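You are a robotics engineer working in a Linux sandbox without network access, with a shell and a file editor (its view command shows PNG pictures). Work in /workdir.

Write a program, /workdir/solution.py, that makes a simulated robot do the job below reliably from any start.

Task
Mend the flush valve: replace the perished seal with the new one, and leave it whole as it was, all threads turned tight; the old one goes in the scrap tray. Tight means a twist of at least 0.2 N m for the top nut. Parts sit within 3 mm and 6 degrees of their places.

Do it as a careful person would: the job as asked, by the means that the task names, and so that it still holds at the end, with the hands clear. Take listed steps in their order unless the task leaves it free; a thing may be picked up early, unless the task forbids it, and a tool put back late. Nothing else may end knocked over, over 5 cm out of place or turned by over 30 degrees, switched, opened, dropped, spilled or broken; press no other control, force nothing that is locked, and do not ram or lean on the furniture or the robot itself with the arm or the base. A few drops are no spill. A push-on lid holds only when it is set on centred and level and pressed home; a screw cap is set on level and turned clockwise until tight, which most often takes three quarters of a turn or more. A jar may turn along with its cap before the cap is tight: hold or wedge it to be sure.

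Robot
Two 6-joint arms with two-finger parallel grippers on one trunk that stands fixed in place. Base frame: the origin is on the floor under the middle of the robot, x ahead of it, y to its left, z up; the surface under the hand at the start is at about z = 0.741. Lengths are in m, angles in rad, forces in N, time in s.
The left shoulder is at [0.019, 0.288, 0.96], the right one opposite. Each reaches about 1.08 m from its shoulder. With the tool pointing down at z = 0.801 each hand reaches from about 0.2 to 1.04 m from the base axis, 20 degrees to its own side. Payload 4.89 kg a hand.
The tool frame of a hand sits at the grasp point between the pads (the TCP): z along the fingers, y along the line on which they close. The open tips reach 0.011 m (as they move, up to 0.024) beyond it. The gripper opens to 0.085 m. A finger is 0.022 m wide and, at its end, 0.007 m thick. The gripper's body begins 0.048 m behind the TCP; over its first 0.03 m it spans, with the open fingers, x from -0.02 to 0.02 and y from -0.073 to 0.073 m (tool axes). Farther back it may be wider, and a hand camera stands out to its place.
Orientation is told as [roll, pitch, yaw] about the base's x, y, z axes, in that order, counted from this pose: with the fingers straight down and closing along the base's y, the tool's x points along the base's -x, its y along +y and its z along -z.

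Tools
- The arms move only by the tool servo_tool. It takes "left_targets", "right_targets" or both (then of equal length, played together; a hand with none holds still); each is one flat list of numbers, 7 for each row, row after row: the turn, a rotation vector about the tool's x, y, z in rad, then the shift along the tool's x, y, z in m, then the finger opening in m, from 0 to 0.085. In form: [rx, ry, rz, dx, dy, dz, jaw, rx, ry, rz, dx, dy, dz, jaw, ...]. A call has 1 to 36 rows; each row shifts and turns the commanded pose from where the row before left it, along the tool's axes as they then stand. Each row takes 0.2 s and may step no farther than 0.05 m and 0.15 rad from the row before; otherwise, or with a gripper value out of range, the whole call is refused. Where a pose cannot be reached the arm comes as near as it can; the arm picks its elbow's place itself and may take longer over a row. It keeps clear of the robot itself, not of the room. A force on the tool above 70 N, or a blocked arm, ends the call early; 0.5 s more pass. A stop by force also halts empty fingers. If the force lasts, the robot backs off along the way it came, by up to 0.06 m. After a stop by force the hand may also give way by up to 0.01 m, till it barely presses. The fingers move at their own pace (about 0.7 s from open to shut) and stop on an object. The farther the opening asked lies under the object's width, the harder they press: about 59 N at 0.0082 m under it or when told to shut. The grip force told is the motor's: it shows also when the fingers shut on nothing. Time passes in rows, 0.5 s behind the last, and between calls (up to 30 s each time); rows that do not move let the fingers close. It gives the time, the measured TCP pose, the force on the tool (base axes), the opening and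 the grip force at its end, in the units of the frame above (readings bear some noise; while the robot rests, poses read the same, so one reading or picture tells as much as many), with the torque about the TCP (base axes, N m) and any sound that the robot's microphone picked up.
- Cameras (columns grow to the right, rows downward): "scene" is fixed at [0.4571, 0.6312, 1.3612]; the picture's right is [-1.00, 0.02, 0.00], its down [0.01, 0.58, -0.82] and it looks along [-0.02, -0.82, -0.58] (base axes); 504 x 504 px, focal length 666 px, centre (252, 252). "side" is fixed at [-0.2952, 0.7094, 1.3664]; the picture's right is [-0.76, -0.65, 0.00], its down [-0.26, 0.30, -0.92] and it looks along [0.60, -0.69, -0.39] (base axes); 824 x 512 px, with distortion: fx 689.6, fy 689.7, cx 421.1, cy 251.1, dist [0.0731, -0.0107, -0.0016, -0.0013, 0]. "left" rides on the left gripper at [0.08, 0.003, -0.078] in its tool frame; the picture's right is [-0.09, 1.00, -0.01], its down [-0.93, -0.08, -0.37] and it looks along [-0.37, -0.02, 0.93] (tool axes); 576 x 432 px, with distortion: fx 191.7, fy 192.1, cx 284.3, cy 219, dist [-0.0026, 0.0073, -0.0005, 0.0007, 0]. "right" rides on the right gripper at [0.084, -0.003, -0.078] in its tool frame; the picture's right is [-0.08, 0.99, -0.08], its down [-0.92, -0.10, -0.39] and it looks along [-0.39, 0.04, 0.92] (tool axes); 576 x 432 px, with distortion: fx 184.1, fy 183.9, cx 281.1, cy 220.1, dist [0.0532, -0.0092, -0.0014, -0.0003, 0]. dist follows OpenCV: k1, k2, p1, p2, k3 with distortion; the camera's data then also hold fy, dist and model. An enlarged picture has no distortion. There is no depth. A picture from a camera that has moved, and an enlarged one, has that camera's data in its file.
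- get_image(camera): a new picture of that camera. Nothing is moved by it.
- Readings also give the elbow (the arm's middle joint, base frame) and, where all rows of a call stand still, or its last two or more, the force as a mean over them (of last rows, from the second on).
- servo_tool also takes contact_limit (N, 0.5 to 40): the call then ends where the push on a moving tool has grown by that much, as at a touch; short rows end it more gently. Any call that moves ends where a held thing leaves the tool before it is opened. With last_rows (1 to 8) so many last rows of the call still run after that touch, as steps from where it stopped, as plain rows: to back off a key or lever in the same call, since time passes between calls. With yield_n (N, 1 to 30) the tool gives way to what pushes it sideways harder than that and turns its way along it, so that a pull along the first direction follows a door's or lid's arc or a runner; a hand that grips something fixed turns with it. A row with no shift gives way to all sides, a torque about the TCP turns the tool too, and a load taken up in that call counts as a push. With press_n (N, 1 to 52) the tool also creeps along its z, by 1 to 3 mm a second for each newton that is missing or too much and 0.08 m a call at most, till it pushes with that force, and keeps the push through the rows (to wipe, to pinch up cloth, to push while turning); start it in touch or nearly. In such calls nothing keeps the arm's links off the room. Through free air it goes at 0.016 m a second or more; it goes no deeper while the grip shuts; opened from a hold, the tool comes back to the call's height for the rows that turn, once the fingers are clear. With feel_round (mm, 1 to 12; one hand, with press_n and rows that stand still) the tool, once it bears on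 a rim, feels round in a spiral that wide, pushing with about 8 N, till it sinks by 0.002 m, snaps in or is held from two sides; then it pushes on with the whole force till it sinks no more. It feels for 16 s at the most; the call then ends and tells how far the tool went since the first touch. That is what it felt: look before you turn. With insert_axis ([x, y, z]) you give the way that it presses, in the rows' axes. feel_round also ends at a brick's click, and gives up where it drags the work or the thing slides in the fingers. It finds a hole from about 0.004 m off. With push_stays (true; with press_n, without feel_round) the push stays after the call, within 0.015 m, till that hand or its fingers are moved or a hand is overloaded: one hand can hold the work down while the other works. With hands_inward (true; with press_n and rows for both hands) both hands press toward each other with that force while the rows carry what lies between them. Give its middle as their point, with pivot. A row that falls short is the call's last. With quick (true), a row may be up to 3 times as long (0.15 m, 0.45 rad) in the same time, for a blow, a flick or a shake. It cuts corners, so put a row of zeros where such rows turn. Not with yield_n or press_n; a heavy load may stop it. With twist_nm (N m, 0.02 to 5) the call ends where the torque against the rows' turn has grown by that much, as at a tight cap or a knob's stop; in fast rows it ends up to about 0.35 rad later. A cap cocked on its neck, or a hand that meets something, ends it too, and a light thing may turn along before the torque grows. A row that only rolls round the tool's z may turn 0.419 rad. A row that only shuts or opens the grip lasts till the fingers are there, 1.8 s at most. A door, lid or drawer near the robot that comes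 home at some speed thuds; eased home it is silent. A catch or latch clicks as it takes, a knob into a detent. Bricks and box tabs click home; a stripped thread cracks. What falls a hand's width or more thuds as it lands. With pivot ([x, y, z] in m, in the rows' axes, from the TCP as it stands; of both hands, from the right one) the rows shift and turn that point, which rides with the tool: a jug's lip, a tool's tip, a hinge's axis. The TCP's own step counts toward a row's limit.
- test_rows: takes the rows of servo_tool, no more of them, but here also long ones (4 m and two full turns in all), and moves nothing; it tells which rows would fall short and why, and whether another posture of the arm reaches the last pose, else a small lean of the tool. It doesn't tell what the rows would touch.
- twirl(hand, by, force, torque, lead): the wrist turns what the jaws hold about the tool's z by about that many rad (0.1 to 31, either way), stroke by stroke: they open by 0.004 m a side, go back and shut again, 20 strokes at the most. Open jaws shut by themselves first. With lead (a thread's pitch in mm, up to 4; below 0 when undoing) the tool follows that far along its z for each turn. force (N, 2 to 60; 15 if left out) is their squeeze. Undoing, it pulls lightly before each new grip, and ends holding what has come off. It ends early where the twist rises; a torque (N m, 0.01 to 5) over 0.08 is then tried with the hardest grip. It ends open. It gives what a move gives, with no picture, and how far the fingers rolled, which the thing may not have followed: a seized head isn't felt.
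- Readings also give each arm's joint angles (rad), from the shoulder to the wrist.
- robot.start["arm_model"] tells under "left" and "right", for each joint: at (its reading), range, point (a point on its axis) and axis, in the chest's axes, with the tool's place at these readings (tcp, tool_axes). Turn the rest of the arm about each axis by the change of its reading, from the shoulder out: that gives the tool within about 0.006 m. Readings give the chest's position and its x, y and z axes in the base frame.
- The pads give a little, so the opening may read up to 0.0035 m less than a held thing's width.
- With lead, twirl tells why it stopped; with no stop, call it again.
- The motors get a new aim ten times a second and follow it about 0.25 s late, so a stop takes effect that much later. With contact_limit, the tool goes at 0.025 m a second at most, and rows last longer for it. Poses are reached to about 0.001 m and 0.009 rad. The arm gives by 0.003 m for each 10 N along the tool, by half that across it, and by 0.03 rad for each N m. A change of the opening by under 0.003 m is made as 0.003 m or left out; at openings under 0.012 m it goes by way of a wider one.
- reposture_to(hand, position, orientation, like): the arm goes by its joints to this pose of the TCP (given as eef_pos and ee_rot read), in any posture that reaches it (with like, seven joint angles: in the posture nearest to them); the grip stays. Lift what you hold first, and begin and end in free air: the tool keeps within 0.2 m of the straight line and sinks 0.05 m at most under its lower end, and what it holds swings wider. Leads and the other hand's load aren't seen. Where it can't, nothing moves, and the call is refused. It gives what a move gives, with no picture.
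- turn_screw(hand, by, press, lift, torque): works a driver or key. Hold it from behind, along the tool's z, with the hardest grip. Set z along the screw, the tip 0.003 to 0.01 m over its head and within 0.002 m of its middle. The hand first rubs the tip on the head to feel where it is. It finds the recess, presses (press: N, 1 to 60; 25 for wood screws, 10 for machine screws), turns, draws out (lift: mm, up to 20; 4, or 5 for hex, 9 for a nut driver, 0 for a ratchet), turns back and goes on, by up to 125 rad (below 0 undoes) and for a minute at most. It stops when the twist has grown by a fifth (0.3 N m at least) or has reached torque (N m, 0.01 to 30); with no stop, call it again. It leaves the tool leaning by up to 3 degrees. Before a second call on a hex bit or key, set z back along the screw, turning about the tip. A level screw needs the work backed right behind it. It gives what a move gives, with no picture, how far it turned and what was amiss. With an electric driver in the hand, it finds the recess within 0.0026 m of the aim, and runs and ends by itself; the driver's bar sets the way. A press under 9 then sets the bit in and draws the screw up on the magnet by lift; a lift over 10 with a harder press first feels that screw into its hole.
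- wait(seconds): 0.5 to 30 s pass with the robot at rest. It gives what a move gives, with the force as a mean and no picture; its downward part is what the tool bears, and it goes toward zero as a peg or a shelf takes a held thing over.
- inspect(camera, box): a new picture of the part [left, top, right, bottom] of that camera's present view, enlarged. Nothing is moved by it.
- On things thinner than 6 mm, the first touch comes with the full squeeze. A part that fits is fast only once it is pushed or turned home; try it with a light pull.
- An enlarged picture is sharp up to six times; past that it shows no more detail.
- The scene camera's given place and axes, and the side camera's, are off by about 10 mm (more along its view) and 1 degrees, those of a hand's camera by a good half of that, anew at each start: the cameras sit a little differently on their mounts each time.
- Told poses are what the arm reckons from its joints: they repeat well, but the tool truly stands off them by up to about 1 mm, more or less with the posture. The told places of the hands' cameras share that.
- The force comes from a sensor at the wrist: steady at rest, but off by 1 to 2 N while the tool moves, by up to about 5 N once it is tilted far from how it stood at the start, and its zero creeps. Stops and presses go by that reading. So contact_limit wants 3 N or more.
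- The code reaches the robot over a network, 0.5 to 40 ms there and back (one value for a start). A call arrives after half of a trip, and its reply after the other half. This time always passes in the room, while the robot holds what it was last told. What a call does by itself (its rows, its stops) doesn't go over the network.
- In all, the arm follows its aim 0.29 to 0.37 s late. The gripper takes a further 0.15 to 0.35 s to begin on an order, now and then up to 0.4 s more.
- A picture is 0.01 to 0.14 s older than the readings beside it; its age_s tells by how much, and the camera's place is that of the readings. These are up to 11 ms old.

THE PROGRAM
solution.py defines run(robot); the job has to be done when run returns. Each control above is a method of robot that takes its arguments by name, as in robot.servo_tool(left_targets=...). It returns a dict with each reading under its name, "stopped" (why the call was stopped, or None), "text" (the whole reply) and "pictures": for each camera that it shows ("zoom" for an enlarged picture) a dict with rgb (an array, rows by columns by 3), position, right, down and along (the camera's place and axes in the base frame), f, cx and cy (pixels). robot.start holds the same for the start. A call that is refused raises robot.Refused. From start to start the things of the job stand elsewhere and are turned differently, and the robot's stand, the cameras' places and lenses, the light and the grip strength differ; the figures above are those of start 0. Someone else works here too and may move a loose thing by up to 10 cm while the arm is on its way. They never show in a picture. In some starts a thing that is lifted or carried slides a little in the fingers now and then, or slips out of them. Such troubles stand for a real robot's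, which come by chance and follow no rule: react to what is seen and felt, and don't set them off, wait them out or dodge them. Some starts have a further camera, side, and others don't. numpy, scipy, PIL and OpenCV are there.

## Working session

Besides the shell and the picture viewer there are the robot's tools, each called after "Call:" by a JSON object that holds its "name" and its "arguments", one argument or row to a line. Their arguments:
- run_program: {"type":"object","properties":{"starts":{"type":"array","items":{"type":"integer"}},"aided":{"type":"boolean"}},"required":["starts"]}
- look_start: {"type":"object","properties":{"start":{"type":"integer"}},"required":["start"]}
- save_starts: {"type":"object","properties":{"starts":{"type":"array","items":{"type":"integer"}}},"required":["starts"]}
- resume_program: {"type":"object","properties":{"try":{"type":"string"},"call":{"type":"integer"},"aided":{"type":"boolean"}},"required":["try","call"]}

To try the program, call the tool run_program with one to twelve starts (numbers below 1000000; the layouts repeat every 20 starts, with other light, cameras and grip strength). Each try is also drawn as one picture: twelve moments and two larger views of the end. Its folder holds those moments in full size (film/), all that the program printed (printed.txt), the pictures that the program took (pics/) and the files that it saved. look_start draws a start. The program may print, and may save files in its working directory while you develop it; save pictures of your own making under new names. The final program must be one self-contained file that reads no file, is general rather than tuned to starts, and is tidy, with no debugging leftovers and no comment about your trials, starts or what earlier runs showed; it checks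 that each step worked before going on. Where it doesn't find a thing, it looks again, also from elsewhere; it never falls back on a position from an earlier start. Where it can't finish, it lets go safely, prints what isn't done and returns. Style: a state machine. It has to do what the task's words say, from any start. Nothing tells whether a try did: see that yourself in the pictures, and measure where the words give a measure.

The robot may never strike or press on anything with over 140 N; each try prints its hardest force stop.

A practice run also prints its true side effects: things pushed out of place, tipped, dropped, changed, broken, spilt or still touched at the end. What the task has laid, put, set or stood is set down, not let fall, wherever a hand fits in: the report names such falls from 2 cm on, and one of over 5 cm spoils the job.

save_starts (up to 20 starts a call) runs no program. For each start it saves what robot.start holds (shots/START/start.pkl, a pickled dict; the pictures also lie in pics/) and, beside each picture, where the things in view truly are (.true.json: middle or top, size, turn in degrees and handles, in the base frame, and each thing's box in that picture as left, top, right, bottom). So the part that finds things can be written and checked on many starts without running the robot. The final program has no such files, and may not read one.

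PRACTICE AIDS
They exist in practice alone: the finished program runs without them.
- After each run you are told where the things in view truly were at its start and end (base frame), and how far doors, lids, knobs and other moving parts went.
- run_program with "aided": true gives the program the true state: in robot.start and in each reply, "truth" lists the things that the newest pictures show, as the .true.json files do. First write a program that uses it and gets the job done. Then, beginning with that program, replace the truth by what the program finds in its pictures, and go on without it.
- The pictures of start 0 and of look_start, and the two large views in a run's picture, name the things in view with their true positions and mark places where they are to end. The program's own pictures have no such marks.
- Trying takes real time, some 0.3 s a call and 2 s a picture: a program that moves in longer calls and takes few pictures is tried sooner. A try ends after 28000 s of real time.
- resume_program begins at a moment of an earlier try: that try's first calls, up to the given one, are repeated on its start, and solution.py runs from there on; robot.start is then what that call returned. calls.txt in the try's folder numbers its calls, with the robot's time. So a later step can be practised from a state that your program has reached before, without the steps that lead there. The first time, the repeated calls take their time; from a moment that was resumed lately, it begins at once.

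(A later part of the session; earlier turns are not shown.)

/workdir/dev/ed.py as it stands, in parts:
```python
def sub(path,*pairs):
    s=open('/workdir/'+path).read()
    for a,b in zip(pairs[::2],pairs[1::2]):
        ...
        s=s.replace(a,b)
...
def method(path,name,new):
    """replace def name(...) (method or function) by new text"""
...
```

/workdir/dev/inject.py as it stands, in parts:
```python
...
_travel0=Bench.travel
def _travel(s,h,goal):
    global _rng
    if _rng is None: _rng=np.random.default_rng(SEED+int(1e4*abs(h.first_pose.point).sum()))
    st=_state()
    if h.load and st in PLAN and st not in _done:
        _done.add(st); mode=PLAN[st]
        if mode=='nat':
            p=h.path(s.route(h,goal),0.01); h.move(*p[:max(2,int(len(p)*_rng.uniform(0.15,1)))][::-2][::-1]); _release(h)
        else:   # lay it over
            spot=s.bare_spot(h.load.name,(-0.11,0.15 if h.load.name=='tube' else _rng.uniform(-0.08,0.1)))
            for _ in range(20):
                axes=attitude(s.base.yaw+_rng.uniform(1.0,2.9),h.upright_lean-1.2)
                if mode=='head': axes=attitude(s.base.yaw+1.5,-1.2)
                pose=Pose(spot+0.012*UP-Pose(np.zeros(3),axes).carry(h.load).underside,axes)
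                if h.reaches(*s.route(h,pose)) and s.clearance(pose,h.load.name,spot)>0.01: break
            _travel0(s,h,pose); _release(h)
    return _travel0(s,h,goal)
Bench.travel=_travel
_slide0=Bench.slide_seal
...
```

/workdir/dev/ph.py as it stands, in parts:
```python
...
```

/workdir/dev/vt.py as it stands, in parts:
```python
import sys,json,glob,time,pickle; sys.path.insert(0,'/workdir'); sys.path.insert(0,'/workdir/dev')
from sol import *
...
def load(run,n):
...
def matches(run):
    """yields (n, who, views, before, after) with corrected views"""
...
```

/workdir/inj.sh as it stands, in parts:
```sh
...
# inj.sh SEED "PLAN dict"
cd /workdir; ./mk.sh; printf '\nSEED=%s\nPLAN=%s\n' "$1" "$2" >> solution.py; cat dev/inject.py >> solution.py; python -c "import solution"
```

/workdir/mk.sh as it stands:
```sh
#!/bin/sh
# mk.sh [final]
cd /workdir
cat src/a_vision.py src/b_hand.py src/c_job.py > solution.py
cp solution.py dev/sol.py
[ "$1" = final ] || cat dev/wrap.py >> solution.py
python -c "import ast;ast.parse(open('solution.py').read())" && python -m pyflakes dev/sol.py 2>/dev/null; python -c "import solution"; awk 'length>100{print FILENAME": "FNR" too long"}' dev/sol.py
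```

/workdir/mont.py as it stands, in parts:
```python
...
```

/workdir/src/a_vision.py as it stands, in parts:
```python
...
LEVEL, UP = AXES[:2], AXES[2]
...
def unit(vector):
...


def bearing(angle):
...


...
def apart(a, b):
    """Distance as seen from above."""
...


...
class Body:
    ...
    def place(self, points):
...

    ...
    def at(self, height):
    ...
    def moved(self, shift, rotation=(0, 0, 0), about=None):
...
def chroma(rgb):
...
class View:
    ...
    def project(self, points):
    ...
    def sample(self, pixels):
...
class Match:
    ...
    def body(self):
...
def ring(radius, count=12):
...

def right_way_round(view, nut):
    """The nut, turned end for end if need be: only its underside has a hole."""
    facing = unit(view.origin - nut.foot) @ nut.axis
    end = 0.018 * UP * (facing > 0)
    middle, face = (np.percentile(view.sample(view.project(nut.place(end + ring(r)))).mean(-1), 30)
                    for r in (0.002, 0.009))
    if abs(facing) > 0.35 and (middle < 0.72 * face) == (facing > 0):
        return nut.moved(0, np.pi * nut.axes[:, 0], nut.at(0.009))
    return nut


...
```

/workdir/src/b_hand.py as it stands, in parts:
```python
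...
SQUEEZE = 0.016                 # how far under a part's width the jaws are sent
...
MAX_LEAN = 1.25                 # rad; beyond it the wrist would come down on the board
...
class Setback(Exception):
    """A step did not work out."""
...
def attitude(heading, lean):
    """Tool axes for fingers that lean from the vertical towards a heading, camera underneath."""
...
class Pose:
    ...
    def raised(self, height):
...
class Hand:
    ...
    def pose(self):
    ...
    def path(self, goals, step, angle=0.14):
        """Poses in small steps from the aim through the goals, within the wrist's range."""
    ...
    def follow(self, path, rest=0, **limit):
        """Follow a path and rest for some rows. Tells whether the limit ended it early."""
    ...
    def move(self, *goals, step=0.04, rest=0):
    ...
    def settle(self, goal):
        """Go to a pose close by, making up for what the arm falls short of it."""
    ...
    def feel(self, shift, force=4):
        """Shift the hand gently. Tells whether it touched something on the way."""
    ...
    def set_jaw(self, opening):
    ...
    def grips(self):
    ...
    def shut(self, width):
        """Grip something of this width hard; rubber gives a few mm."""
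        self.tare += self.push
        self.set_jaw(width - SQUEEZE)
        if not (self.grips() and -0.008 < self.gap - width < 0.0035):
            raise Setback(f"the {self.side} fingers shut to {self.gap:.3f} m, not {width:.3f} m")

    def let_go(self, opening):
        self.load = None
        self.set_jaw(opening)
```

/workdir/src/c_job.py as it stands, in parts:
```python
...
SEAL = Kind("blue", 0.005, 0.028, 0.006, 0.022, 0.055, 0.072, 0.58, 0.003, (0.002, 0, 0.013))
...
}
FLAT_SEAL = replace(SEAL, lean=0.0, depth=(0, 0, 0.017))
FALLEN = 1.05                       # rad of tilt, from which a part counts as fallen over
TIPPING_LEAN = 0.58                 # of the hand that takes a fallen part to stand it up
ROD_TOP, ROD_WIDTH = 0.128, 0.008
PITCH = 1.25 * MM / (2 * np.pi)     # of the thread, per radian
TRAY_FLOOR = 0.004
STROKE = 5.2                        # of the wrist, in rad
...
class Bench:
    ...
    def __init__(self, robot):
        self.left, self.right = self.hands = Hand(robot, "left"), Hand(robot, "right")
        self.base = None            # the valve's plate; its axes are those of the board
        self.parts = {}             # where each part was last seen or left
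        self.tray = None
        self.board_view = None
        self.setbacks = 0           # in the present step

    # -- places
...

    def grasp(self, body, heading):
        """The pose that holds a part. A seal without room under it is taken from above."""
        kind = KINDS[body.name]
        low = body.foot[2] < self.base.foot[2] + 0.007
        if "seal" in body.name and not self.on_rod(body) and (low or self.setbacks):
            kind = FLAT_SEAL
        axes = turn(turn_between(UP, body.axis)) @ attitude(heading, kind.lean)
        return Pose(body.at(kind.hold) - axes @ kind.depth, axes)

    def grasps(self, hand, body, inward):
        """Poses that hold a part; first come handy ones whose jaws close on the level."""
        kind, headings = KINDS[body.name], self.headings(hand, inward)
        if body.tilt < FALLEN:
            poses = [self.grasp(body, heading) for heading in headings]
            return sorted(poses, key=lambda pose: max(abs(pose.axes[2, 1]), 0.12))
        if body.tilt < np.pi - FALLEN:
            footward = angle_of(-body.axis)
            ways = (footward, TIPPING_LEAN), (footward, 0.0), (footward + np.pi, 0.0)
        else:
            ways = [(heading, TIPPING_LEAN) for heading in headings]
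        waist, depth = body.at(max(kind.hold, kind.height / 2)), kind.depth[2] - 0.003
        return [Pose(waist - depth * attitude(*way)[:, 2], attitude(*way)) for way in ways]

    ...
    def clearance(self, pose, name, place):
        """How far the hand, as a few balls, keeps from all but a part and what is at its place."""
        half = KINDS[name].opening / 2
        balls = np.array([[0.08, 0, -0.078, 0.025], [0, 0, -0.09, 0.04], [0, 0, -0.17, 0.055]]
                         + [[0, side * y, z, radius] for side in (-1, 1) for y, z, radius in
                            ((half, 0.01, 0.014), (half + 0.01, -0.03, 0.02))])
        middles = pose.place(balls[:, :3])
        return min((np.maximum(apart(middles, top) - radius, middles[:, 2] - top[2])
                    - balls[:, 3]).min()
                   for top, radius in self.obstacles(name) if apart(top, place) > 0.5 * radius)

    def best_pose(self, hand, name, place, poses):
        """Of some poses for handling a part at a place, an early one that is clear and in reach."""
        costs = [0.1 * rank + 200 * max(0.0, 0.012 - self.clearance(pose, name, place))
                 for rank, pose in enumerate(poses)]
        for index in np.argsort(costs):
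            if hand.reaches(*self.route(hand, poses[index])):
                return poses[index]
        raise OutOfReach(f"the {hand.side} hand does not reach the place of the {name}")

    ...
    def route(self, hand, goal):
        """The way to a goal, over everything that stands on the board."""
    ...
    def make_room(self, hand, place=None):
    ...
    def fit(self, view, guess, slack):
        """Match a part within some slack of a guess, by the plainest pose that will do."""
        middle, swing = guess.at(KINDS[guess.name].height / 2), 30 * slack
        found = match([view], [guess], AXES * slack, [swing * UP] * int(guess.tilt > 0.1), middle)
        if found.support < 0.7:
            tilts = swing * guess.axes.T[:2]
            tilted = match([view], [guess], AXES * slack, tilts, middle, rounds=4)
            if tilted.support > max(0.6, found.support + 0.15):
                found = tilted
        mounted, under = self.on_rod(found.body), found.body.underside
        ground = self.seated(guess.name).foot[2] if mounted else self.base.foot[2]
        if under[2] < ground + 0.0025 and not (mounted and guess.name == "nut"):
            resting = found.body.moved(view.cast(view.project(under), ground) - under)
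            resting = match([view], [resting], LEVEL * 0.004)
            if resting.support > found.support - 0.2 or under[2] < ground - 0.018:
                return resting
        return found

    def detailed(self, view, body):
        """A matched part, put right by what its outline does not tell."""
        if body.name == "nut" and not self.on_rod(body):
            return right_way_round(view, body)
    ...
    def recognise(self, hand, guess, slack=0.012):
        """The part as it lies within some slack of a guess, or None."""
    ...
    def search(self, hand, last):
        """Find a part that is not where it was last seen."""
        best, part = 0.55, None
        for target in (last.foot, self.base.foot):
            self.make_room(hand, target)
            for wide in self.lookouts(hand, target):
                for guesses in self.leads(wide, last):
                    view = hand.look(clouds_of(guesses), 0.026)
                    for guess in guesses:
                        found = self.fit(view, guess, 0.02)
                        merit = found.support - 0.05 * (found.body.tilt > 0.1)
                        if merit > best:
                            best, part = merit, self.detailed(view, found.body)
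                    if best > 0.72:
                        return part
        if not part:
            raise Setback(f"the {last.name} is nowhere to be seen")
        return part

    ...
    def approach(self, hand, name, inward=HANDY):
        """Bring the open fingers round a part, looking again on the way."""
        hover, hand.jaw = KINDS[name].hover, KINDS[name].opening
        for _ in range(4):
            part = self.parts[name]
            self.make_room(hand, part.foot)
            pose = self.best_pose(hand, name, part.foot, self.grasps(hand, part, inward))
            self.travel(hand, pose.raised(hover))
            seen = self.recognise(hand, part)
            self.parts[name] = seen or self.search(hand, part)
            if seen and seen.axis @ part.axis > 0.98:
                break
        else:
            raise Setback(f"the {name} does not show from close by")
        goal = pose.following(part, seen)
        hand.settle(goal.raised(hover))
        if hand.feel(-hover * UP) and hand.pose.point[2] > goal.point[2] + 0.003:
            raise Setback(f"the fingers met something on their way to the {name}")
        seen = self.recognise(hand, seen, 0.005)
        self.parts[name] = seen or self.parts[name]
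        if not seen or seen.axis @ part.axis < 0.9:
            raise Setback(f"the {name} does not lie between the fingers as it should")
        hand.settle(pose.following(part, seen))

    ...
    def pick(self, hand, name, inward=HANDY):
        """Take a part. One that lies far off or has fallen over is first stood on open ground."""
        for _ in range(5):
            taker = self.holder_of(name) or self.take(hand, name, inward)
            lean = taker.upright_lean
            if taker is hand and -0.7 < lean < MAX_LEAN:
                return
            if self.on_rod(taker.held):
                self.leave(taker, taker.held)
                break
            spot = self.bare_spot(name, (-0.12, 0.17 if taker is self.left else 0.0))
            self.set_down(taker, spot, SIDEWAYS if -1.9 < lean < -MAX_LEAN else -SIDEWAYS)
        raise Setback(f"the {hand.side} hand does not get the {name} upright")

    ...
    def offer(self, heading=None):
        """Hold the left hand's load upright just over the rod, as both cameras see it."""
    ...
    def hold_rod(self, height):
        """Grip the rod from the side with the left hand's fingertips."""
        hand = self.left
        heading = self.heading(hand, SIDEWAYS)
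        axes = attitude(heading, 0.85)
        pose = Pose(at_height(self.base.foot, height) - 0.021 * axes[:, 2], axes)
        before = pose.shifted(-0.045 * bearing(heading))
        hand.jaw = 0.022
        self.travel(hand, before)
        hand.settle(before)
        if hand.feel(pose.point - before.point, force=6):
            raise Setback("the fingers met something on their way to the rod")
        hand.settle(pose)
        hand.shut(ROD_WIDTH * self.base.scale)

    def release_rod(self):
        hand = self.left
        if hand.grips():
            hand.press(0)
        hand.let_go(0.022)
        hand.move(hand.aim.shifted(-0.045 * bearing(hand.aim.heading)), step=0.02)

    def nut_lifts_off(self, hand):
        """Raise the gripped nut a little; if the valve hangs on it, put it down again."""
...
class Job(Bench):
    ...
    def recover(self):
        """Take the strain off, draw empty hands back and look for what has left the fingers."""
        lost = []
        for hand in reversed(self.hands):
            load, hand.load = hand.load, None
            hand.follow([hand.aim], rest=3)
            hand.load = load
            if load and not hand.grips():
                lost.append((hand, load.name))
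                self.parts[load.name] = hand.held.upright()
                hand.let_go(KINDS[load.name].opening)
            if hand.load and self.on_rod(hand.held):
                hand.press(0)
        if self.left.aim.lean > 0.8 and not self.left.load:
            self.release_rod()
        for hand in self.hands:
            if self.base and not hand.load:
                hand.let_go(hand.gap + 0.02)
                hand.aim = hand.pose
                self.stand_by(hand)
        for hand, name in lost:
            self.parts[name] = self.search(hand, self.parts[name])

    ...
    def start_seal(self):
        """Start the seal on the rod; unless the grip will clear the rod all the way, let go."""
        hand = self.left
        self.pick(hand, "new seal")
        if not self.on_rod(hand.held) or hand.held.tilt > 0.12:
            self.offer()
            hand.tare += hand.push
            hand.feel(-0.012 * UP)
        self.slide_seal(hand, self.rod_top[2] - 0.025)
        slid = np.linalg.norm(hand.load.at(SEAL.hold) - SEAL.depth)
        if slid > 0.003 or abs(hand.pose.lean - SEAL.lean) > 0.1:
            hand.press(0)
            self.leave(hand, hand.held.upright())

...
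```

```bash
cd /workdir; python dev/ph.py 020_start37 'scrap_seal|inspect' 'match|tray|seal|SETB|==' 32; echo; python dev/ph.py 020_start39 'park_nut' 'match|nut|SETB|TOUCH|SHORT' 40
```

```text
(304)== scrap_seal t404 real 953
308 r lookouts/_travel t408 [475.3 -75.3 946.0] F[.5 .4 .8] M0.04 g54.1 {ed seal [479 -69 932] y-96 t5}
309 r let_go/set_jaw t409 [475.3 -75.3 946.1] F[.8 .4 .8] M0.06 g66.5 heard: thud {ed seal [438 -55 766] y-84 t7}
(311)!! SETBACK Setback('INJECTED')
(311)== recover t412 real 965
(334) match fit old seal sup .55 d[-16.2 1.3 14.4] tilt 9.1 ERR[-231.3 201.4 17.1] ttilt 7
(339) match fit old seal sup .74 d[2.3 16.6 -17.8] tilt .0 ERR[68.6 -130.5 -25.0] ttilt 7
(339) match fit old seal sup .83 d[-1.8 -.3 .0] tilt .0 ERR[58.7 -125.3 -7.2] ttilt 7
(339) match fit old seal sup .83 d[-6.4 16.5 11.8] tilt 31.5 ERR[54.9 -125.9 14.2] ttilt 7
(339) match fit old seal sup .84 d[-6.9 17.8 -2.0] tilt 31.5 ERR[53.6 -125.4 .3] ttilt 7
(339) match fit old seal sup .82 d[3.2 -.9 .0] tilt 31.5 ERR[54.3 -124.5 6.1] ttilt 7
(339) match fit old seal sup .69 d[-10.4 19.0 -16.7] tilt 31.5 ERR[50.2 -125.4 -14.3] ttilt 7
(339) match fit old seal sup .83 d[6.9 12.2 -3.5] tilt 23.2 ERR[66.2 -130.2 -1.0] ttilt 7
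(339) match fit old seal sup .75 d[3.8 1.9 .0] tilt 31.5 ERR[45.8 -117.4 6.1] ttilt 7
(339) match fit old seal sup .75 d[2.6 19.0 13.0] tilt 31.5 ERR[63.4 -124.9 15.3] ttilt 7
(339) match fit old seal sup .75 d[-3.7 16.2 12.8] tilt 31.5 ERR[57.8 -128.4 15.1] ttilt 7
(339) match fit old seal sup .79 d[-6.6 18.6 18.3] tilt 31.5 ERR[55.9 -125.8 20.6] ttilt 7
(339) match fit old seal sup .78 d[2.8 14.4 -18.8] tilt 31.5 ERR[65.8 -129.4 -16.4] ttilt 7
(339) match fit old seal sup .76 d[.4 1.2 .0] tilt 31.5 ERR[56.2 -121.3 6.1] ttilt 7
(339) match fit old seal sup .81 d[-3.7 17.6 -4.8] tilt 31.5 ERR[58.8 -125.1 -2.5] ttilt 7
(339) match fit old seal sup .78 d[-1.2 -.1 .0] tilt 31.5 ERR[53.8 -122.6 6.1] ttilt 7
(339)== scrap_seal t433 real 998
(342) tray ('[491.6 -219.9 755.9]', 'ERR[-1.4 -.9]')
(343) match fit old seal sup .75 d[-.5 4.8 8.5] tilt .0 ERR[58.2 -120.4 1.3] ttilt 7
(924)== inspect t1191 real 2955
(928) match check_seated nut sup .97 d[-1.0 .4 -.0] tilt .9 ERR[-.3 -.4 .6] ttilt 0
(928)== scrap_seal t1196 real 2960
(933) tray ('[493.6 -219.9 755.9]', 'ERR[.6 -.9]')
(934) match fit old seal sup .67 d[-2.1 -4.2 7.8] tilt .0 ERR[65.1 -117.6 10.1] ttilt 0
(934) match fit old seal sup .63 d[.1 1.5 -4.7] tilt 34.9 ERR[67.9 -113.4 -2.9] ttilt 0

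(101)== park_nut t130 real 333
102 l lift_off/lift t131 [481.2 -59.5 918.7] F[-.1 -1.0 -.6] M-.02 g29.6 {top nut [481 -60 901] y-105 t0}
103 l park/roll t133 [481.2 -59.6 918.3] F[.1 -.7 .0] M0.00 g29.6 {top nut [481 -59 901] y105 t0}
107 l set_down/_travel t136 [439.7 -101.2 928.9] F[.2 -1.0 -.4] M-.01 g29.6 {top nut [439 -101 911] y103 t1}
108 l let_go/set_jaw t138 [439.7 -101.1 928.9] F[-.1 -.5 .0] M0.00 g41.2 heard: thud {top nut [439 -101 762] y101 t0}
(110)!! SETBACK Setback('INJECTED')
(123) match fit nut sup .76 d[-4.7 .9 3.5] tilt .0 ERR[1.7 -1.8 -4.1] ttilt 0
(123) match fit nut sup .56 d[-4.7 -3.3 3.0] tilt 109.9 ERR[.7 -2.5 -1.6] ttilt 0
(123) match fit nut sup .68 d[5.2 -3.0 -13.0] tilt 119.9 ERR[7.1 -6.1 -19.1] ttilt 0
(123) match fit nut sup .56 d[-.7 3.7 -1.9] tilt 56.6 ERR[.7 .5 1.5] ttilt 0
(123) match fit nut sup .69 d[-3.1 -5.3 -21.3] tilt 58.8 ERR[5.5 -5.9 -18.2] ttilt 0
(123)== park_nut t154 real 365
(126) match fit nut sup .92 d[.3 2.0 3.0] tilt .0 ERR[1.9 .2 -1.1] ttilt 0
129 l approach/feel t160 [439.6 -102.5 830.1] F[-3.1 -1.7 3.5] M0.05 g45.1 TOUCH 
(129)!! SETBACK Setback('the fingers met something on their way to the nut')
132 l let_go/set_jaw t165 [439.6 -102.3 829.8] F[-1.3 -1.3 .7] M0.05 g65.1 {ft tube [484 -59 808] y-93 t1} {housing [484 -59 809] y-111 t1} 
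(135)== park_nut t169 real 418
(137)!! SETBACK Setback('the left hand did not get where it was sent')
(143)== park_nut t183 real 475
(146) match fit nut sup .00 d[-2.1 12.2 -.4] tilt .0 ERR[18.9 23.4 6.5] ttilt 0
(146) match fit nut sup .00 d[-1.8 12.1 -.7] tilt 1.1 ERR[19.3 23.4 6.1] ttilt 0
(150) match fit nut sup .73 d[-3.8 -2.3 -4.3] tilt .0 ERR[1.5 -2.0 -3.9] ttilt 0
(150) match fit nut sup .73 d[-.2 .3 .0] tilt .0 ERR[.6 -.6 .4] ttilt 0
(150) match fit nut sup .67 d[-3.4 -7.5 -8.1] tilt 108.2 ERR[1.4 -3.7 -4.5] ttilt 0
(150) match fit nut sup .61 d[-.4 -6.2 -6.3] tilt 122.1 ERR[1.6 -2.6 -4.7] ttilt 0
(150) match fit nut sup .61 d[.3 -2.0 -3.4] tilt 118.7 ERR[1.7 -1.1 -1.3] ttilt 0
(150) match fit nut sup .58 d[.9 -1.6 -13.6] tilt 60.7 ERR[2.4 -1.8 -2.8] ttilt 0
(150) match fit nut sup .55 d[-1.4 .8 -11.6] tilt 67.3 ERR[1.5 -.7 -1.7] ttilt 0
(150) match fit nut sup .64 d[-7.6 -2.7 -12.0] tilt 60.8 ERR[.1 -1.1 -1.2] ttilt 0
(150) match fit nut sup .63 d[-7.3 -5.2 -6.9] tilt 116.5 ERR[1.8 -3.4 -4.6] ttilt 0
(153) match fit nut sup .97 d[1.2 -.3 -1.1] tilt .0 ERR[1.8 -.9 -.7] ttilt 0
(153) match fit nut sup .87 d[-.1 .0 .0] tilt .0 ERR[1.1 -.7 .4] ttilt 0
156 l approach/feel t196 [421.2 -111.7 818.6] F[-1.3 -1.2 .4] M0.06 g45.1 TOUCH 
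(156)!! SETBACK Setback('the fingers met something on their way to the nut')
(162)== park_nut t204 real 558
(165) match fit nut sup .88 d[.5 -.2 -1.5] tilt .0 ERR[1.7 -.8 -1.1] ttilt 0
(165) match fit nut sup .86 d[-.2 .1 .0] tilt .0 ERR[.8 -.5 .4] ttilt 0
168 l approach/feel t211 [421.8 -113.1 824.6] F[-1.2 -2.0 3.3] M0.00 g45.1 TOUCH 
(168)!! SETBACK Setback('the fingers met something on their way to the nut')
(174)== park_nut t219 real 606
...9 more
```

```bash
cd /workdir; grep -E "^13[3-9] " runs/020_start39/log.txt | cut -c1-260; python dev/ph.py 020_start37 'start_seal' 'SETB|==|^\d+ [lr] .*(\{|slide|shut|feel|settle)|sup 0.[89]|sup 1' 34;  python dev/ph.py 020_start37 'park_nut' 'SETB|^\d+ [lr] .*(\{|shut|LEFT)|sup 0.[89]|sup 1' 16
cd dev; cat > t3.py <<'EOF'
from vt import *
D=pickle.load(open('old.pkl','rb')); R=[]
for run,n,base,v,g,(c,t) in D:
    if t>10 and t<170 and g.tilt<0.2: continue
    b=g.moved(c-g.at(.003))
    face=v.sample(v.project(b.place(ring(0.014,24)+0.006*UP))); hole=v.sample(v.project(b.place(ring(0.003)+0.006*UP)))
    ch=np.median(chroma(face),0)
    R.append((apart(b.foot,base.foot)<.01,ch[0],ch[0]-ch[1],np.percentile(hole.mean(-1),30)/np.median(face.mean(-1)),np.median(face)))
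R=np.array(R)
for k in (0,1): print(k,(R[:,0]==k).sum(),np.percentile(R[R[:,0]==k][:,1:],[0,10,50,90,100],axis=0).T)
m=[m for m in matches('020_start37') if m[0]==343][0]; v=m[2]()[0]; b=m[4][0]; print(np.median(chroma(v.sample(v.project(b.place(ring(0.014,24)+0.006*UP)))),0))
EOF
python t3.py
```

```text
134 l recover/stand_by t168 [399.6 246.6 1013.3] F[-0.2 -1.3 -1.0] M0.04 g65.1   {ft tube [482 -59 807] y-93 t0} {housing [481 -59 808] y-114 t0} {ve base [482 -59 809] y-93 t0}
135 r let_go/set_jaw t169 [367.1 -353.6 1014.8] F[0.3 0.1 -0.0] M0.01 g85.3  
137 l _travel/travel t173 [444.9 -97.3 845.4] F[-0.2 14.9 39.3] M0.42 g52.1   {ft tube [481 -70 813] y-93 t9} {e float [481 -68 798] y-95 t9} {housing [482 -70 814] y-102 t9} {ed seal [482 -64 777] y-93 t9} {ve base [482 -69 815] y-93 t9}
138 r attempt/recover t175 [366.6 -353.4 1014.6] F[0.3 -0.1 -0.1] M0.01 g85.3  
139 l attempt/recover t176 [444.7 -97.2 845.1] F[-1.0 16.5 39.7] M0.46 g52.1  
(343)== start_seal t436 real 1002
(348) match fit new seal sup .97 d[.3 1.1 -1.3] tilt .0 ERR[.1 .6 .8] ttilt 0
349 l approach/settle t442 [526.3 186.0 821.8] F[.3 1.4 .8] M-.10 g72.0 
350 l approach/feel t445 [525.9 187.1 781.1] F[.1 1.6 1.1] M-.09 g72.0 
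(351) match fit new seal sup .86 d[-.3 .3 -.4] tilt .0 ERR[-.2 .9 .4] ttilt 0
352 l approach/settle t446 [526.1 186.4 781.9] F[-.3 1.8 .2] M-.09 g72.0 
353 l approach/settle t447 [525.4 186.4 781.0] F[-.4 2.1 .2] M-.09 g72.0 
354 l shut/set_jaw t448 [523.5 184.8 781.3] F[-3.5 -.7 1.6] M-.12 g54.1 {ew seal [529 180 769] y-71 t0}
356 l offer/_travel t451 [512.8 139.7 933.3] F[.4 1.9 .3] M-.13 g54.1 {ew seal [518 135 921] y-70 t0}
357 l let_go/set_jaw t452 [512.9 139.8 933.4] F[-.0 1.9 .3] M-.12 g66.0 heard: thud {ew seal [492 111 757] y-74 t0}
(359)!! SETBACK Setback('INJECTED')
(359)== recover t456 real 1032
(370) match fit new seal sup .99 d[4.6 .3 -.0] tilt .0 ERR[.9 -.8 1.8] ttilt 0
(370) match fit new seal sup .99 d[.0 .0 .0] tilt .0 ERR[.9 -.7 1.8] ttilt 0
(370) match fit new seal sup .99 d[6.2 -5.9 -9.5] tilt 4.6 ERR[1.2 -1.3 2.2] ttilt 0
(370) match fit new seal sup 1.00 d[.0 .0 .0] tilt 4.6 ERR[.9 -.7 3.9] ttilt 0
(370) match fit new seal sup .98 d[8.0 -5.1 -9.4] tilt 4.6 ERR[1.2 -1.2 2.3] ttilt 0
(370) match fit new seal sup 1.00 d[.0 .0 .0] tilt 4.6 ERR[.9 -.7 3.9] ttilt 0
(370) match fit new seal sup .99 d[8.6 -3.2 -10.2] tilt .5 ERR[1.0 -.9 1.5] ttilt 0
(370) match fit new seal sup .98 d[.0 .0 .0] tilt .5 ERR[.9 -.7 2.0] ttilt 0
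(370) match fit new seal sup .92 d[9.4 -4.8 -19.2] tilt 13.8 ERR[2.0 -3.7 -7.6] ttilt 0
(370) match fit new seal sup .98 d[6.5 -1.5 -9.8] tilt 43.4 ERR[.5 .2 1.2] ttilt 0
(370) match fit new seal sup .99 d[4.5 -5.2 -9.6] tilt 4.5 ERR[1.2 -1.3 2.1] ttilt 0
(370) match fit new seal sup .99 d[-.0 .0 .0] tilt 4.5 ERR[.9 -.7 3.8] ttilt 0
(370)== start_seal t466 real 1046
(373) match fit new seal sup 1.00 d[.4 -.7 -2.5] tilt 4.6 ERR[1.3 -1.3 1.4] ttilt 0
374 l approach/settle t471 [494.4 108.2 815.4] F[.0 .2 .7] M-.02 g72.0 
375 l approach/settle t472 [493.4 107.9 815.4] F[.1 -.2 .6] M-.02 g72.0 
376 l approach/feel t474 [493.3 107.8 776.2] F[-.1 -.3 .7] M0.00 g72.0 
(377) match fit new seal sup .92 d[.0 -.0 -.4] tilt 4.6 ERR[1.3 -1.4 1.0] ttilt 0
378 l approach/settle t475 [493.7 109.0 774.5] F[-.1 -.5 .3] M0.00 g72.0 
379 l approach/settle t476 [494.0 107.8 774.4] F[-.4 .0 .7] M-.01 g72.0 
380 l shut/set_jaw t479 [494.1 107.7 783.8] F[-2.8 -.1 6.9] M0.03 g27.6 stopped in row 1 (left hand): the force on the tool passed its limit
(380)!! SETBACK Setback('the left hand was stopped: stopped in row 1 (left hand): the force on the tool passed its limit at 71 N (the readin
...24 more
99 l lift_off/lift t135 [476.5 -22.4 923.1] F[.1 .2 -.5] M-.01 g28.8 {top nut [477 -22 904] y31 t0}
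100 l park/roll t137 [476.5 -22.4 923.0] F[-.1 -.2 -.1] M0.01 g28.3 {top nut [477 -22 904] y-102 t0}
104 l set_down/_travel t142 [357.3 -142.9 933.5] F[.2 .3 -.2] M0.00 g28.3 {top nut [358 -143 915] y-110 t0}
105 l let_go/set_jaw t143 [357.3 -142.9 933.4] F[.1 .3 .1] M0.00 g40.0 heard: thud {top nut [357 -143 763] y-122 t0}
(107)!! SETBACK Setback('INJECTED')
(122) match fit nut sup .95 d[2.3 -3.0 -3.0] tilt .0 ERR[1.7 -2.1 -1.4] ttilt 0
(122) match fit nut sup .94 d[-.1 .2 .0] tilt .0 ERR[.8 -1.1 1.5] ttilt 0
(122) match fit nut sup .83 d[6.7 -6.3 -5.2] tilt 123.3 ERR[2.2 -2.4 -2.6] ttilt 0
(122) match fit nut sup .80 d[6.0 -3.7 -1.3] tilt 118.1 ERR[1.3 -.5 1.9] ttilt 0
(122) match fit nut sup .86 d[.1 -1.2 -13.7] tilt 56.7 ERR[1.2 -1.2 -1.7] ttilt 0
(125) match fit nut sup 1.00 d[.2 .2 -1.7] tilt .0 ERR[1.0 -.9 -.1] ttilt 0
(125) match fit nut sup .97 d[-.0 .1 .0] tilt .0 ERR[.3 -.1 1.5] ttilt 0
(128) match fit nut sup .98 d[.0 .0 -.9] tilt .0 ERR[.4 -.1 .7] ttilt 0
(128) match fit nut sup .97 d[-.0 .1 .0] tilt .0 ERR[-.1 .5 1.5] ttilt 0
131 l shut/set_jaw t173 [356.5 -142.5 783.0] F[.1 .0 -.0] M0.01 g28.3 
132 l lift_off/lift t177 [356.2 -142.2 923.7] F[-.2 .3 -.2] M0.01 g28.3 {top nut [357 -143 903] y-121 t0}
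...19 more
0 58 [[ 0.36  0.38  0.5   0.58  0.67]
 [ 0.66  0.74  1.03  1.32  1.66]
 [ 0.    0.03  0.06  0.09  0.57]
 [19.19 25.64 41.17 51.87 55.13]]
1 57 [[ 0.35  0.41  0.53  0.64  0.77]
 [ 0.66  0.77  1.01  1.51  1.78]
 [ 0.29  0.51  0.73  1.05  2.81]
 [11.   13.74 19.84 26.98 39.41]]
[ 0.18 -0.12]
```

```bash
cd /workdir; for r in 019_start28 019_start29 019_start32 019_start33 020_start37 020_start38 020_start32; do echo $r; python dev/ph.py $r 'start_seal|scrap_seal' 'shut' 6 | cut -c1-150; done; grep -E "^13[3-6] " runs/020_start37/log.txt | cut -c1-220;  grep -E "^(39[0-9]|40[0-9]) [lr]" runs/020_start37/log.txt | cut -c1-150 | head -8
```

```text
019_start28
453 l shut/set_jaw t586 [472.5 113.4 783.5] F[-3.3 -4.0 -1.0] M0.32 g51.4 {ew seal [477 109 771] y-99 t0}
019_start29
460 r shut/set_jaw t595 [538.1 -333.3 790.9] F[1.2 .1 -.6] M0.05 g56.7 {ed seal [546 -335 776] y167 t29} {ap tray [514 -363 770] y4 t1}
526 l shut/set_jaw t671 [596.7 79.1 782.8] F[.6 2.4 -1.1] M0.03 g54.3 
552 l shut/set_jaw t697 [582.8 33.4 782.6] F[-3.6 -.0 1.5] M-.08 g54.8 
019_start32
544 l shut/set_jaw t719 [910.0 222.5 772.2] F[-2.4 -.3 -.1] M0.20 g51.6 
572 l shut/set_jaw t748 [914.0 218.8 775.8] F[-.8 .3 .2] M0.00 g51.2 
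600 l shut/set_jaw t779 [858.6 73.7 783.4] F[-11.9 -3.0 14.4] M-.27 g36.4 
(600)!! SETBACK Setback('the left fingers shut to .036 m, not .052 m')
615 l shut/set_jaw t801 [861.9 79.2 773.3] F[-1.2 .5 -.4] M0.05 g52.0 
019_start33
369 l shut/set_jaw t510 [690.8 202.4 773.0] F[-.9 .3 -.2] M0.06 g52.9 
397 l shut/set_jaw t539 [697.7 190.2 778.3] F[-.2 -.2 .2] M0.01 g52.9 
020_start37
354 l shut/set_jaw t448 [523.5 184.8 781.3] F[-3.5 -.7 1.6] M-.12 g54.1 {ew seal [529 180 769] y-71 t0}
380 l shut/set_jaw t479 [494.1 107.7 783.8] F[-2.8 -.1 6.9] M0.03 g27.6 stopped in row 1 (left hand): the force on the tool passed its limit
395 l shut/set_jaw t498 [500.7 117.0 777.0] F[-1.9 -1.0 4.3] M-.03 g53.1 
020_start38
358 r shut/set_jaw t408 [467.3 -58.4 794.4] F[-.6 -.0 1.9] M0.00 g50.4 {ed seal [474 -63 778] y100 t39} {ap tray [548 -66 772] y-27 t0}
381 l shut/set_jaw t434 [522.3 331.5 788.2] F[-1.0 2.7 2.0] M0.19 g51.6 {ew seal [528 328 774] y-87 t0}
408 l shut/set_jaw t467 [529.7 176.4 790.1] F[-.3 .3 .5] M0.02 g50.8 
020_start32
294 r shut/set_jaw t390 [818.9 -49.3 764.6] F[-1.2 .8 3.1] M-.03 g52.0 
320 l shut/set_jaw t421 [910.6 222.9 771.1] F[-1.9 -1.0 .8] M0.16 g51.6 
344 l shut/set_jaw t450 [868.6 126.2 765.7] F[-.1 .3 .5] M-.02 g51.2 
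133 l park/roll t178 [356.2 -142.2 923.6] F[0.4 0.1 -0.8] M-0.01 g28.3   {top nut [357 -143 903] y-129 t0}
135 l _travel/travel t180 [356.3 -142.8 871.7] F[-0.2 -0.1 -0.1] M0.03 g12.4 LEFT  heard: thud {top nut [362 -148 763] y-118 t0}
136 r attempt/recover t181 [525.3 -353.8 1026.5] F[0.6 -0.3 0.6] M0.02 g85.1  
390 l approach/settle t492 [498.7 119.9 818.0] F[-0.2 -0.2 0.4] M0.00 g72.0  
391 l approach/settle t493 [499.8 119.1 817.9] F[-0.4 -0.1 0.8] M0.00 g72.0  
392 l approach/feel t495 [499.4 119.0 778.3] F[-0.4 0.0 0.6] M-0.01 g72.0  
394 l approach/settle t496 [501.1 117.5 775.1] F[-0.3 0.2 0.8] M0.00 g72.0  
395 l shut/set_jaw t498 [500.7 117.0 777.0] F[-1.9 -1.0 4.3] M-0.03 g53.1  
397 l _travel/travel t502 [475.6 -22.8 917.7] F[-0.1 0.1 0.6] M0.01 g53.1   {ew seal [475 -22 898] y-78 t5}
398 r _travel/travel t504 [381.3 -138.4 946.0] F[1.6 1.1 1.9] M0.08 g85.1  
401 l offer/settle t506 [479.4 -23.9 908.6] F[-0.1 0.1 0.7] M0.00 g53.1   {ew seal [477 -21 889] y-78 t1}
```

```bash
cd /workdir; cat > /tmp/e3.py <<'EOF'
import sys; sys.path.insert(0,'/workdir/dev')
from ed import *
A,B,C='src/a_vision.py','src/b_hand.py','src/c_job.py'
method(A,'right_way_round','''
def shows_hole(view, body, height):
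    """Tell whether a body's face at some height has a dark hole in its middle."""
    middle, face = (view.sample(view.project(body.place(ring(radius) + height * UP))).mean(-1)
                    for radius in (0.0025, 0.009))
    return np.percentile(middle, 30) < 0.72 * np.percentile(face, 30)


def shows_brown(view, seal):
    face = view.sample(view.project(seal.place(ring(0.014, 24) + 0.006 * UP)))
    red, blue = np.median(chroma(face), 0)
    return red > 0.15 and red - blue > 0.35


def right_way_round(view, nut):
    """The nut, turned end for end if need be: only its underside has a hole."""
    facing = unit(view.origin - nut.foot) @ nut.axis
    if abs(facing) > 0.35 and shows_hole(view, nut, 0.018 * (facing > 0)) == (facing > 0):
        return nut.moved(0, np.pi * nut.axes[:, 0], nut.at(0.009))
    return nut
''')
sub(B,'''        self.tare += self.push
        self.set_jaw(width - SQUEEZE)
        if not (self.grips() and -0.008 < self.gap - width < 0.0035):
            raise Setback(f"the {self.side} fingers shut to {self.gap:.3f} m, not {width:.3f} m")
''','''        self.tare += self.push
        opening = self.jaw
        self.set_jaw(width - SQUEEZE)
        gap = self.gap
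        if not (self.grips() and -0.008 < gap - width < 0.0035):
            self.set_jaw(opening)
            raise Setback(f"the {self.side} fingers shut to {gap:.3f} m, not {width:.3f} m")
''')
sub(C,'depth=(0, 0, 0.017))','depth=(0, 0, 0.016))',
'TIPPING_LEAN = 0.58                 # of the hand that takes a fallen part to stand it up\n',
'TIPPING_LEAN = 0.58                 # of the hand that takes a fallen part to stand it up\nSCREWING_LEAN = 0.12                # the most at which the wrist can turn the nut\nLEEWAY = 0.012                      # that the hand keeps from other things where it can\n',
'''    def grasp(self, body, heading):''','''    def grasp(self, body, heading, extra_lean=0.0):''',
'attitude(heading, kind.lean)\n','attitude(heading, kind.lean + extra_lean)\n',
'''            poses = [self.grasp(body, heading) for heading in headings]
''','''            leans = (0.0,) if "seal" in body.name else (0.0, 0.35)
            poses = [self.grasp(body, heading, lean) for lean in leans for heading in headings]
''',
'''        balls = np.array([[0.08, 0, -0.078, 0.025], [0, 0, -0.09, 0.04], [0, 0, -0.17, 0.055]]
                         + [[0, side * y, z, radius] for side in (-1, 1) for y, z, radius in
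                            ((half, 0.01, 0.014), (half + 0.01, -0.03, 0.02))])
''','''        finger = ((half, 0.01, 0.014), (0.025 + half / 2, -0.025, 0.02),
                  (0.043 + half / 4, -0.055, 0.022))
        balls = np.array([[0.08, 0, -0.078, 0.025], [0, 0, -0.1, 0.04], [0, 0, -0.17, 0.055]]
                         + [[0, side * y, z, radius] for side in (-1, 1) for y, z, radius in finger])
''',
'''        costs = [0.1 * rank + 200 * max(0.0, 0.012 - self.clearance(pose, name, place))
''','''        leeway = LEEWAY * (1 + self.setbacks / 3)
        costs = [0.1 * rank + 300 * max(0.0, leeway - self.clearance(pose, name, place))
''',
'''            self.travel(hand, pose.raised(hover))
            seen = self.recognise(hand, part)
''','''            cramped = self.clearance(pose, name, part.foot) < LEEWAY
            self.travel(hand, pose.raised(hover), warily=cramped)
            seen = self.recognise(hand, part)
''',
'''            if taker is hand and -0.7 < lean < MAX_LEAN:
                return
''','''            workable = abs(lean) < SCREWING_LEAN if name == "nut" else -0.7 < lean < MAX_LEAN
            if taker is hand and workable:
                return
''',
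'''            self.offer()
            self.make_room(hand)
''','''            self.offer()
            if abs(hand.upright_lean) > SCREWING_LEAN:
                raise Setback("the nut has turned in the fingers")
            self.make_room(hand)
''',
'''                hand.let_go(hand.gap + 0.02)
''','''                hand.let_go(hand.gap + 0.012 if hand.grips() else hand.jaw)
''',
'merit = found.support - 0.05 * (found.body.tilt > 0.1)','merit = found.support - 0.05 * (found.body.tilt > 0.001)')
method(C,'travel','''
    def travel(self, hand, goal, warily=False):
        """Go to a goal; warily, the last stretch ends at a touch."""
        *way, _ = self.route(hand, goal)
        if warily:
            hand.move(*way)
            if hand.follow(hand.path([goal], 0.005), contact_limit=4):
                raise Setback(f"the {hand.side} hand met something on its way down")
            way = []
        hand.move(*way, goal, step=0.02 if hand.load else 0.04, rest=2)
        if np.linalg.norm(hand.pose.point - goal.point) > 0.015:
            raise Setback(f"the {hand.side} hand did not get where it was sent")
''')
sub(C,'''            if resting.support > found.support - 0.2 or under[2] < ground - 0.018:
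                return resting
        return found
''','''            if resting.support > found.support - 0.2 or under[2] < ground - 0.018:
                found = resting
        if guess.name == "old seal":
            holed = mounted or shows_hole(view, found.body, SEAL.height)
            found.support *= holed and shows_brown(view, found.body)
        return found
''')
sub('dev/inject.py','def _travel(s,h,goal):','def _travel(s,h,goal,**k):','    return _travel0(s,h,goal)\n','    return _travel0(s,h,goal,**k)\n')
EOF
python /tmp/e3.py && ./mk.sh; cd dev; python - <<'EOF'
from vt import *
class B(Bench):
    def __init__(s): s.parts={}; s.hands=()
D=pickle.load(open('old.pkl','rb'))
for run,n,base,v,g,(c,t) in D:
    b=B(); b.base=base; f=b.fit(v,g,0.012)
    if f.support<0.6: print(run,n,t,round(f.support,2),((f.body.at(.003)-c)*1000).round())
EOF
cd ..; cat runs/017*/log.txt runs/020*/log.txt | grep "match review_load nut" | sed -E 's/.*tilt ([0-9.]+) ERR.*ttilt (.*)/\1,\2/' | sort -n | tail -12 | tr '\n' ' '
```

```text
dev/sol.py: 982 too long
017_start29 188 0 0.0 [ 3.  2. -6.]
017_start32 173 4 0.0 [-14.  13.  22.]
019_start32 486 29 0.0 [  8.  -3. -11.]
0.3,1 0.4,0 0.4,0 0.5,0 0.6,0 0.7,0 0.8,1 0.8,1 0.9,1 1.2,0 1.7,0 1.8,0 
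```

```bash
cd /workdir; cat > /tmp/e4.py <<'EOF'
import sys; sys.path.insert(0,'/workdir/dev')
from ed import *
A,B,C='src/a_vision.py','src/b_hand.py','src/c_job.py'
sub(C,'''        self.setbacks = 0           # in the present step
''','''        self.at_rod = False         # whether the left fingers are round the rod
        self.setbacks = 0           # in the present step
''','''        hand.settle(before)
        if hand.feel(''','''        hand.settle(before)
        self.at_rod = True
        if hand.feel(''','''bearing(hand.aim.heading)), step=0.02)
''','''bearing(hand.aim.heading)), step=0.02)
        self.at_rod = False
''','if self.left.aim.lean > 0.8 and not self.left.load:','if self.at_rod:',
'''        balls = np.array([[0.08, 0, -0.078, 0.025], [0, 0, -0.1, 0.04], [0, 0, -0.17, 0.055]]
                         + [[0, side * y, z, radius] for side in (-1, 1) for y, z, radius in finger])
''','''        balls = np.array([[0.08, 0, -0.078, 0.025], [0, 0, -0.1, 0.04], [0, 0, -0.17, 0.055]]
                         + [[0, side * y, z, size] for side in (-1, 1) for y, z, size in finger])
''')
EOF
python /tmp/e4.py && ./mk.sh; for r in 37 38 32; do python dev/ph.py 020_start$r align_housing 'pillars -?\d|shut|roll|SETB' 8; done
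```

```text
(861) pillars 38.6 -96.0
865 l shut/set_jaw t1079 [477.8 -22.7 857.9] F[-.3 .4 1.3] M0.02 g70.8 
866 l align_housing/roll t1080 [477.7 -22.7 857.9] F[-.1 .0 1.4] M0.02 g70.8 {housing [478 -22 815] y-92 t0}
(871) pillars -46.4 -92.0
(530) pillars -37.6 -82.0
535 l shut/set_jaw t638 [501.6 131.0 859.7] F[-.8 -.7 .2] M0.01 g69.2 
536 l align_housing/roll t639 [501.5 131.0 859.7] F[-.3 -.1 -.2] M0.02 g69.2 {housing [502 131 818] y-86 t0}
(541) pillars -40.6 -86.0
(469) pillars 20.2 -115.0
473 l shut/set_jaw t630 [849.4 27.7 844.6] F[-1.0 -.2 .2] M0.00 g68.8 
474 l align_housing/roll t631 [849.4 27.8 844.6] F[-1.0 .1 -.5] M0.02 g68.8 {housing [848 29 803] y-99 t0}
(479) pillars -53.3 -99.0
```

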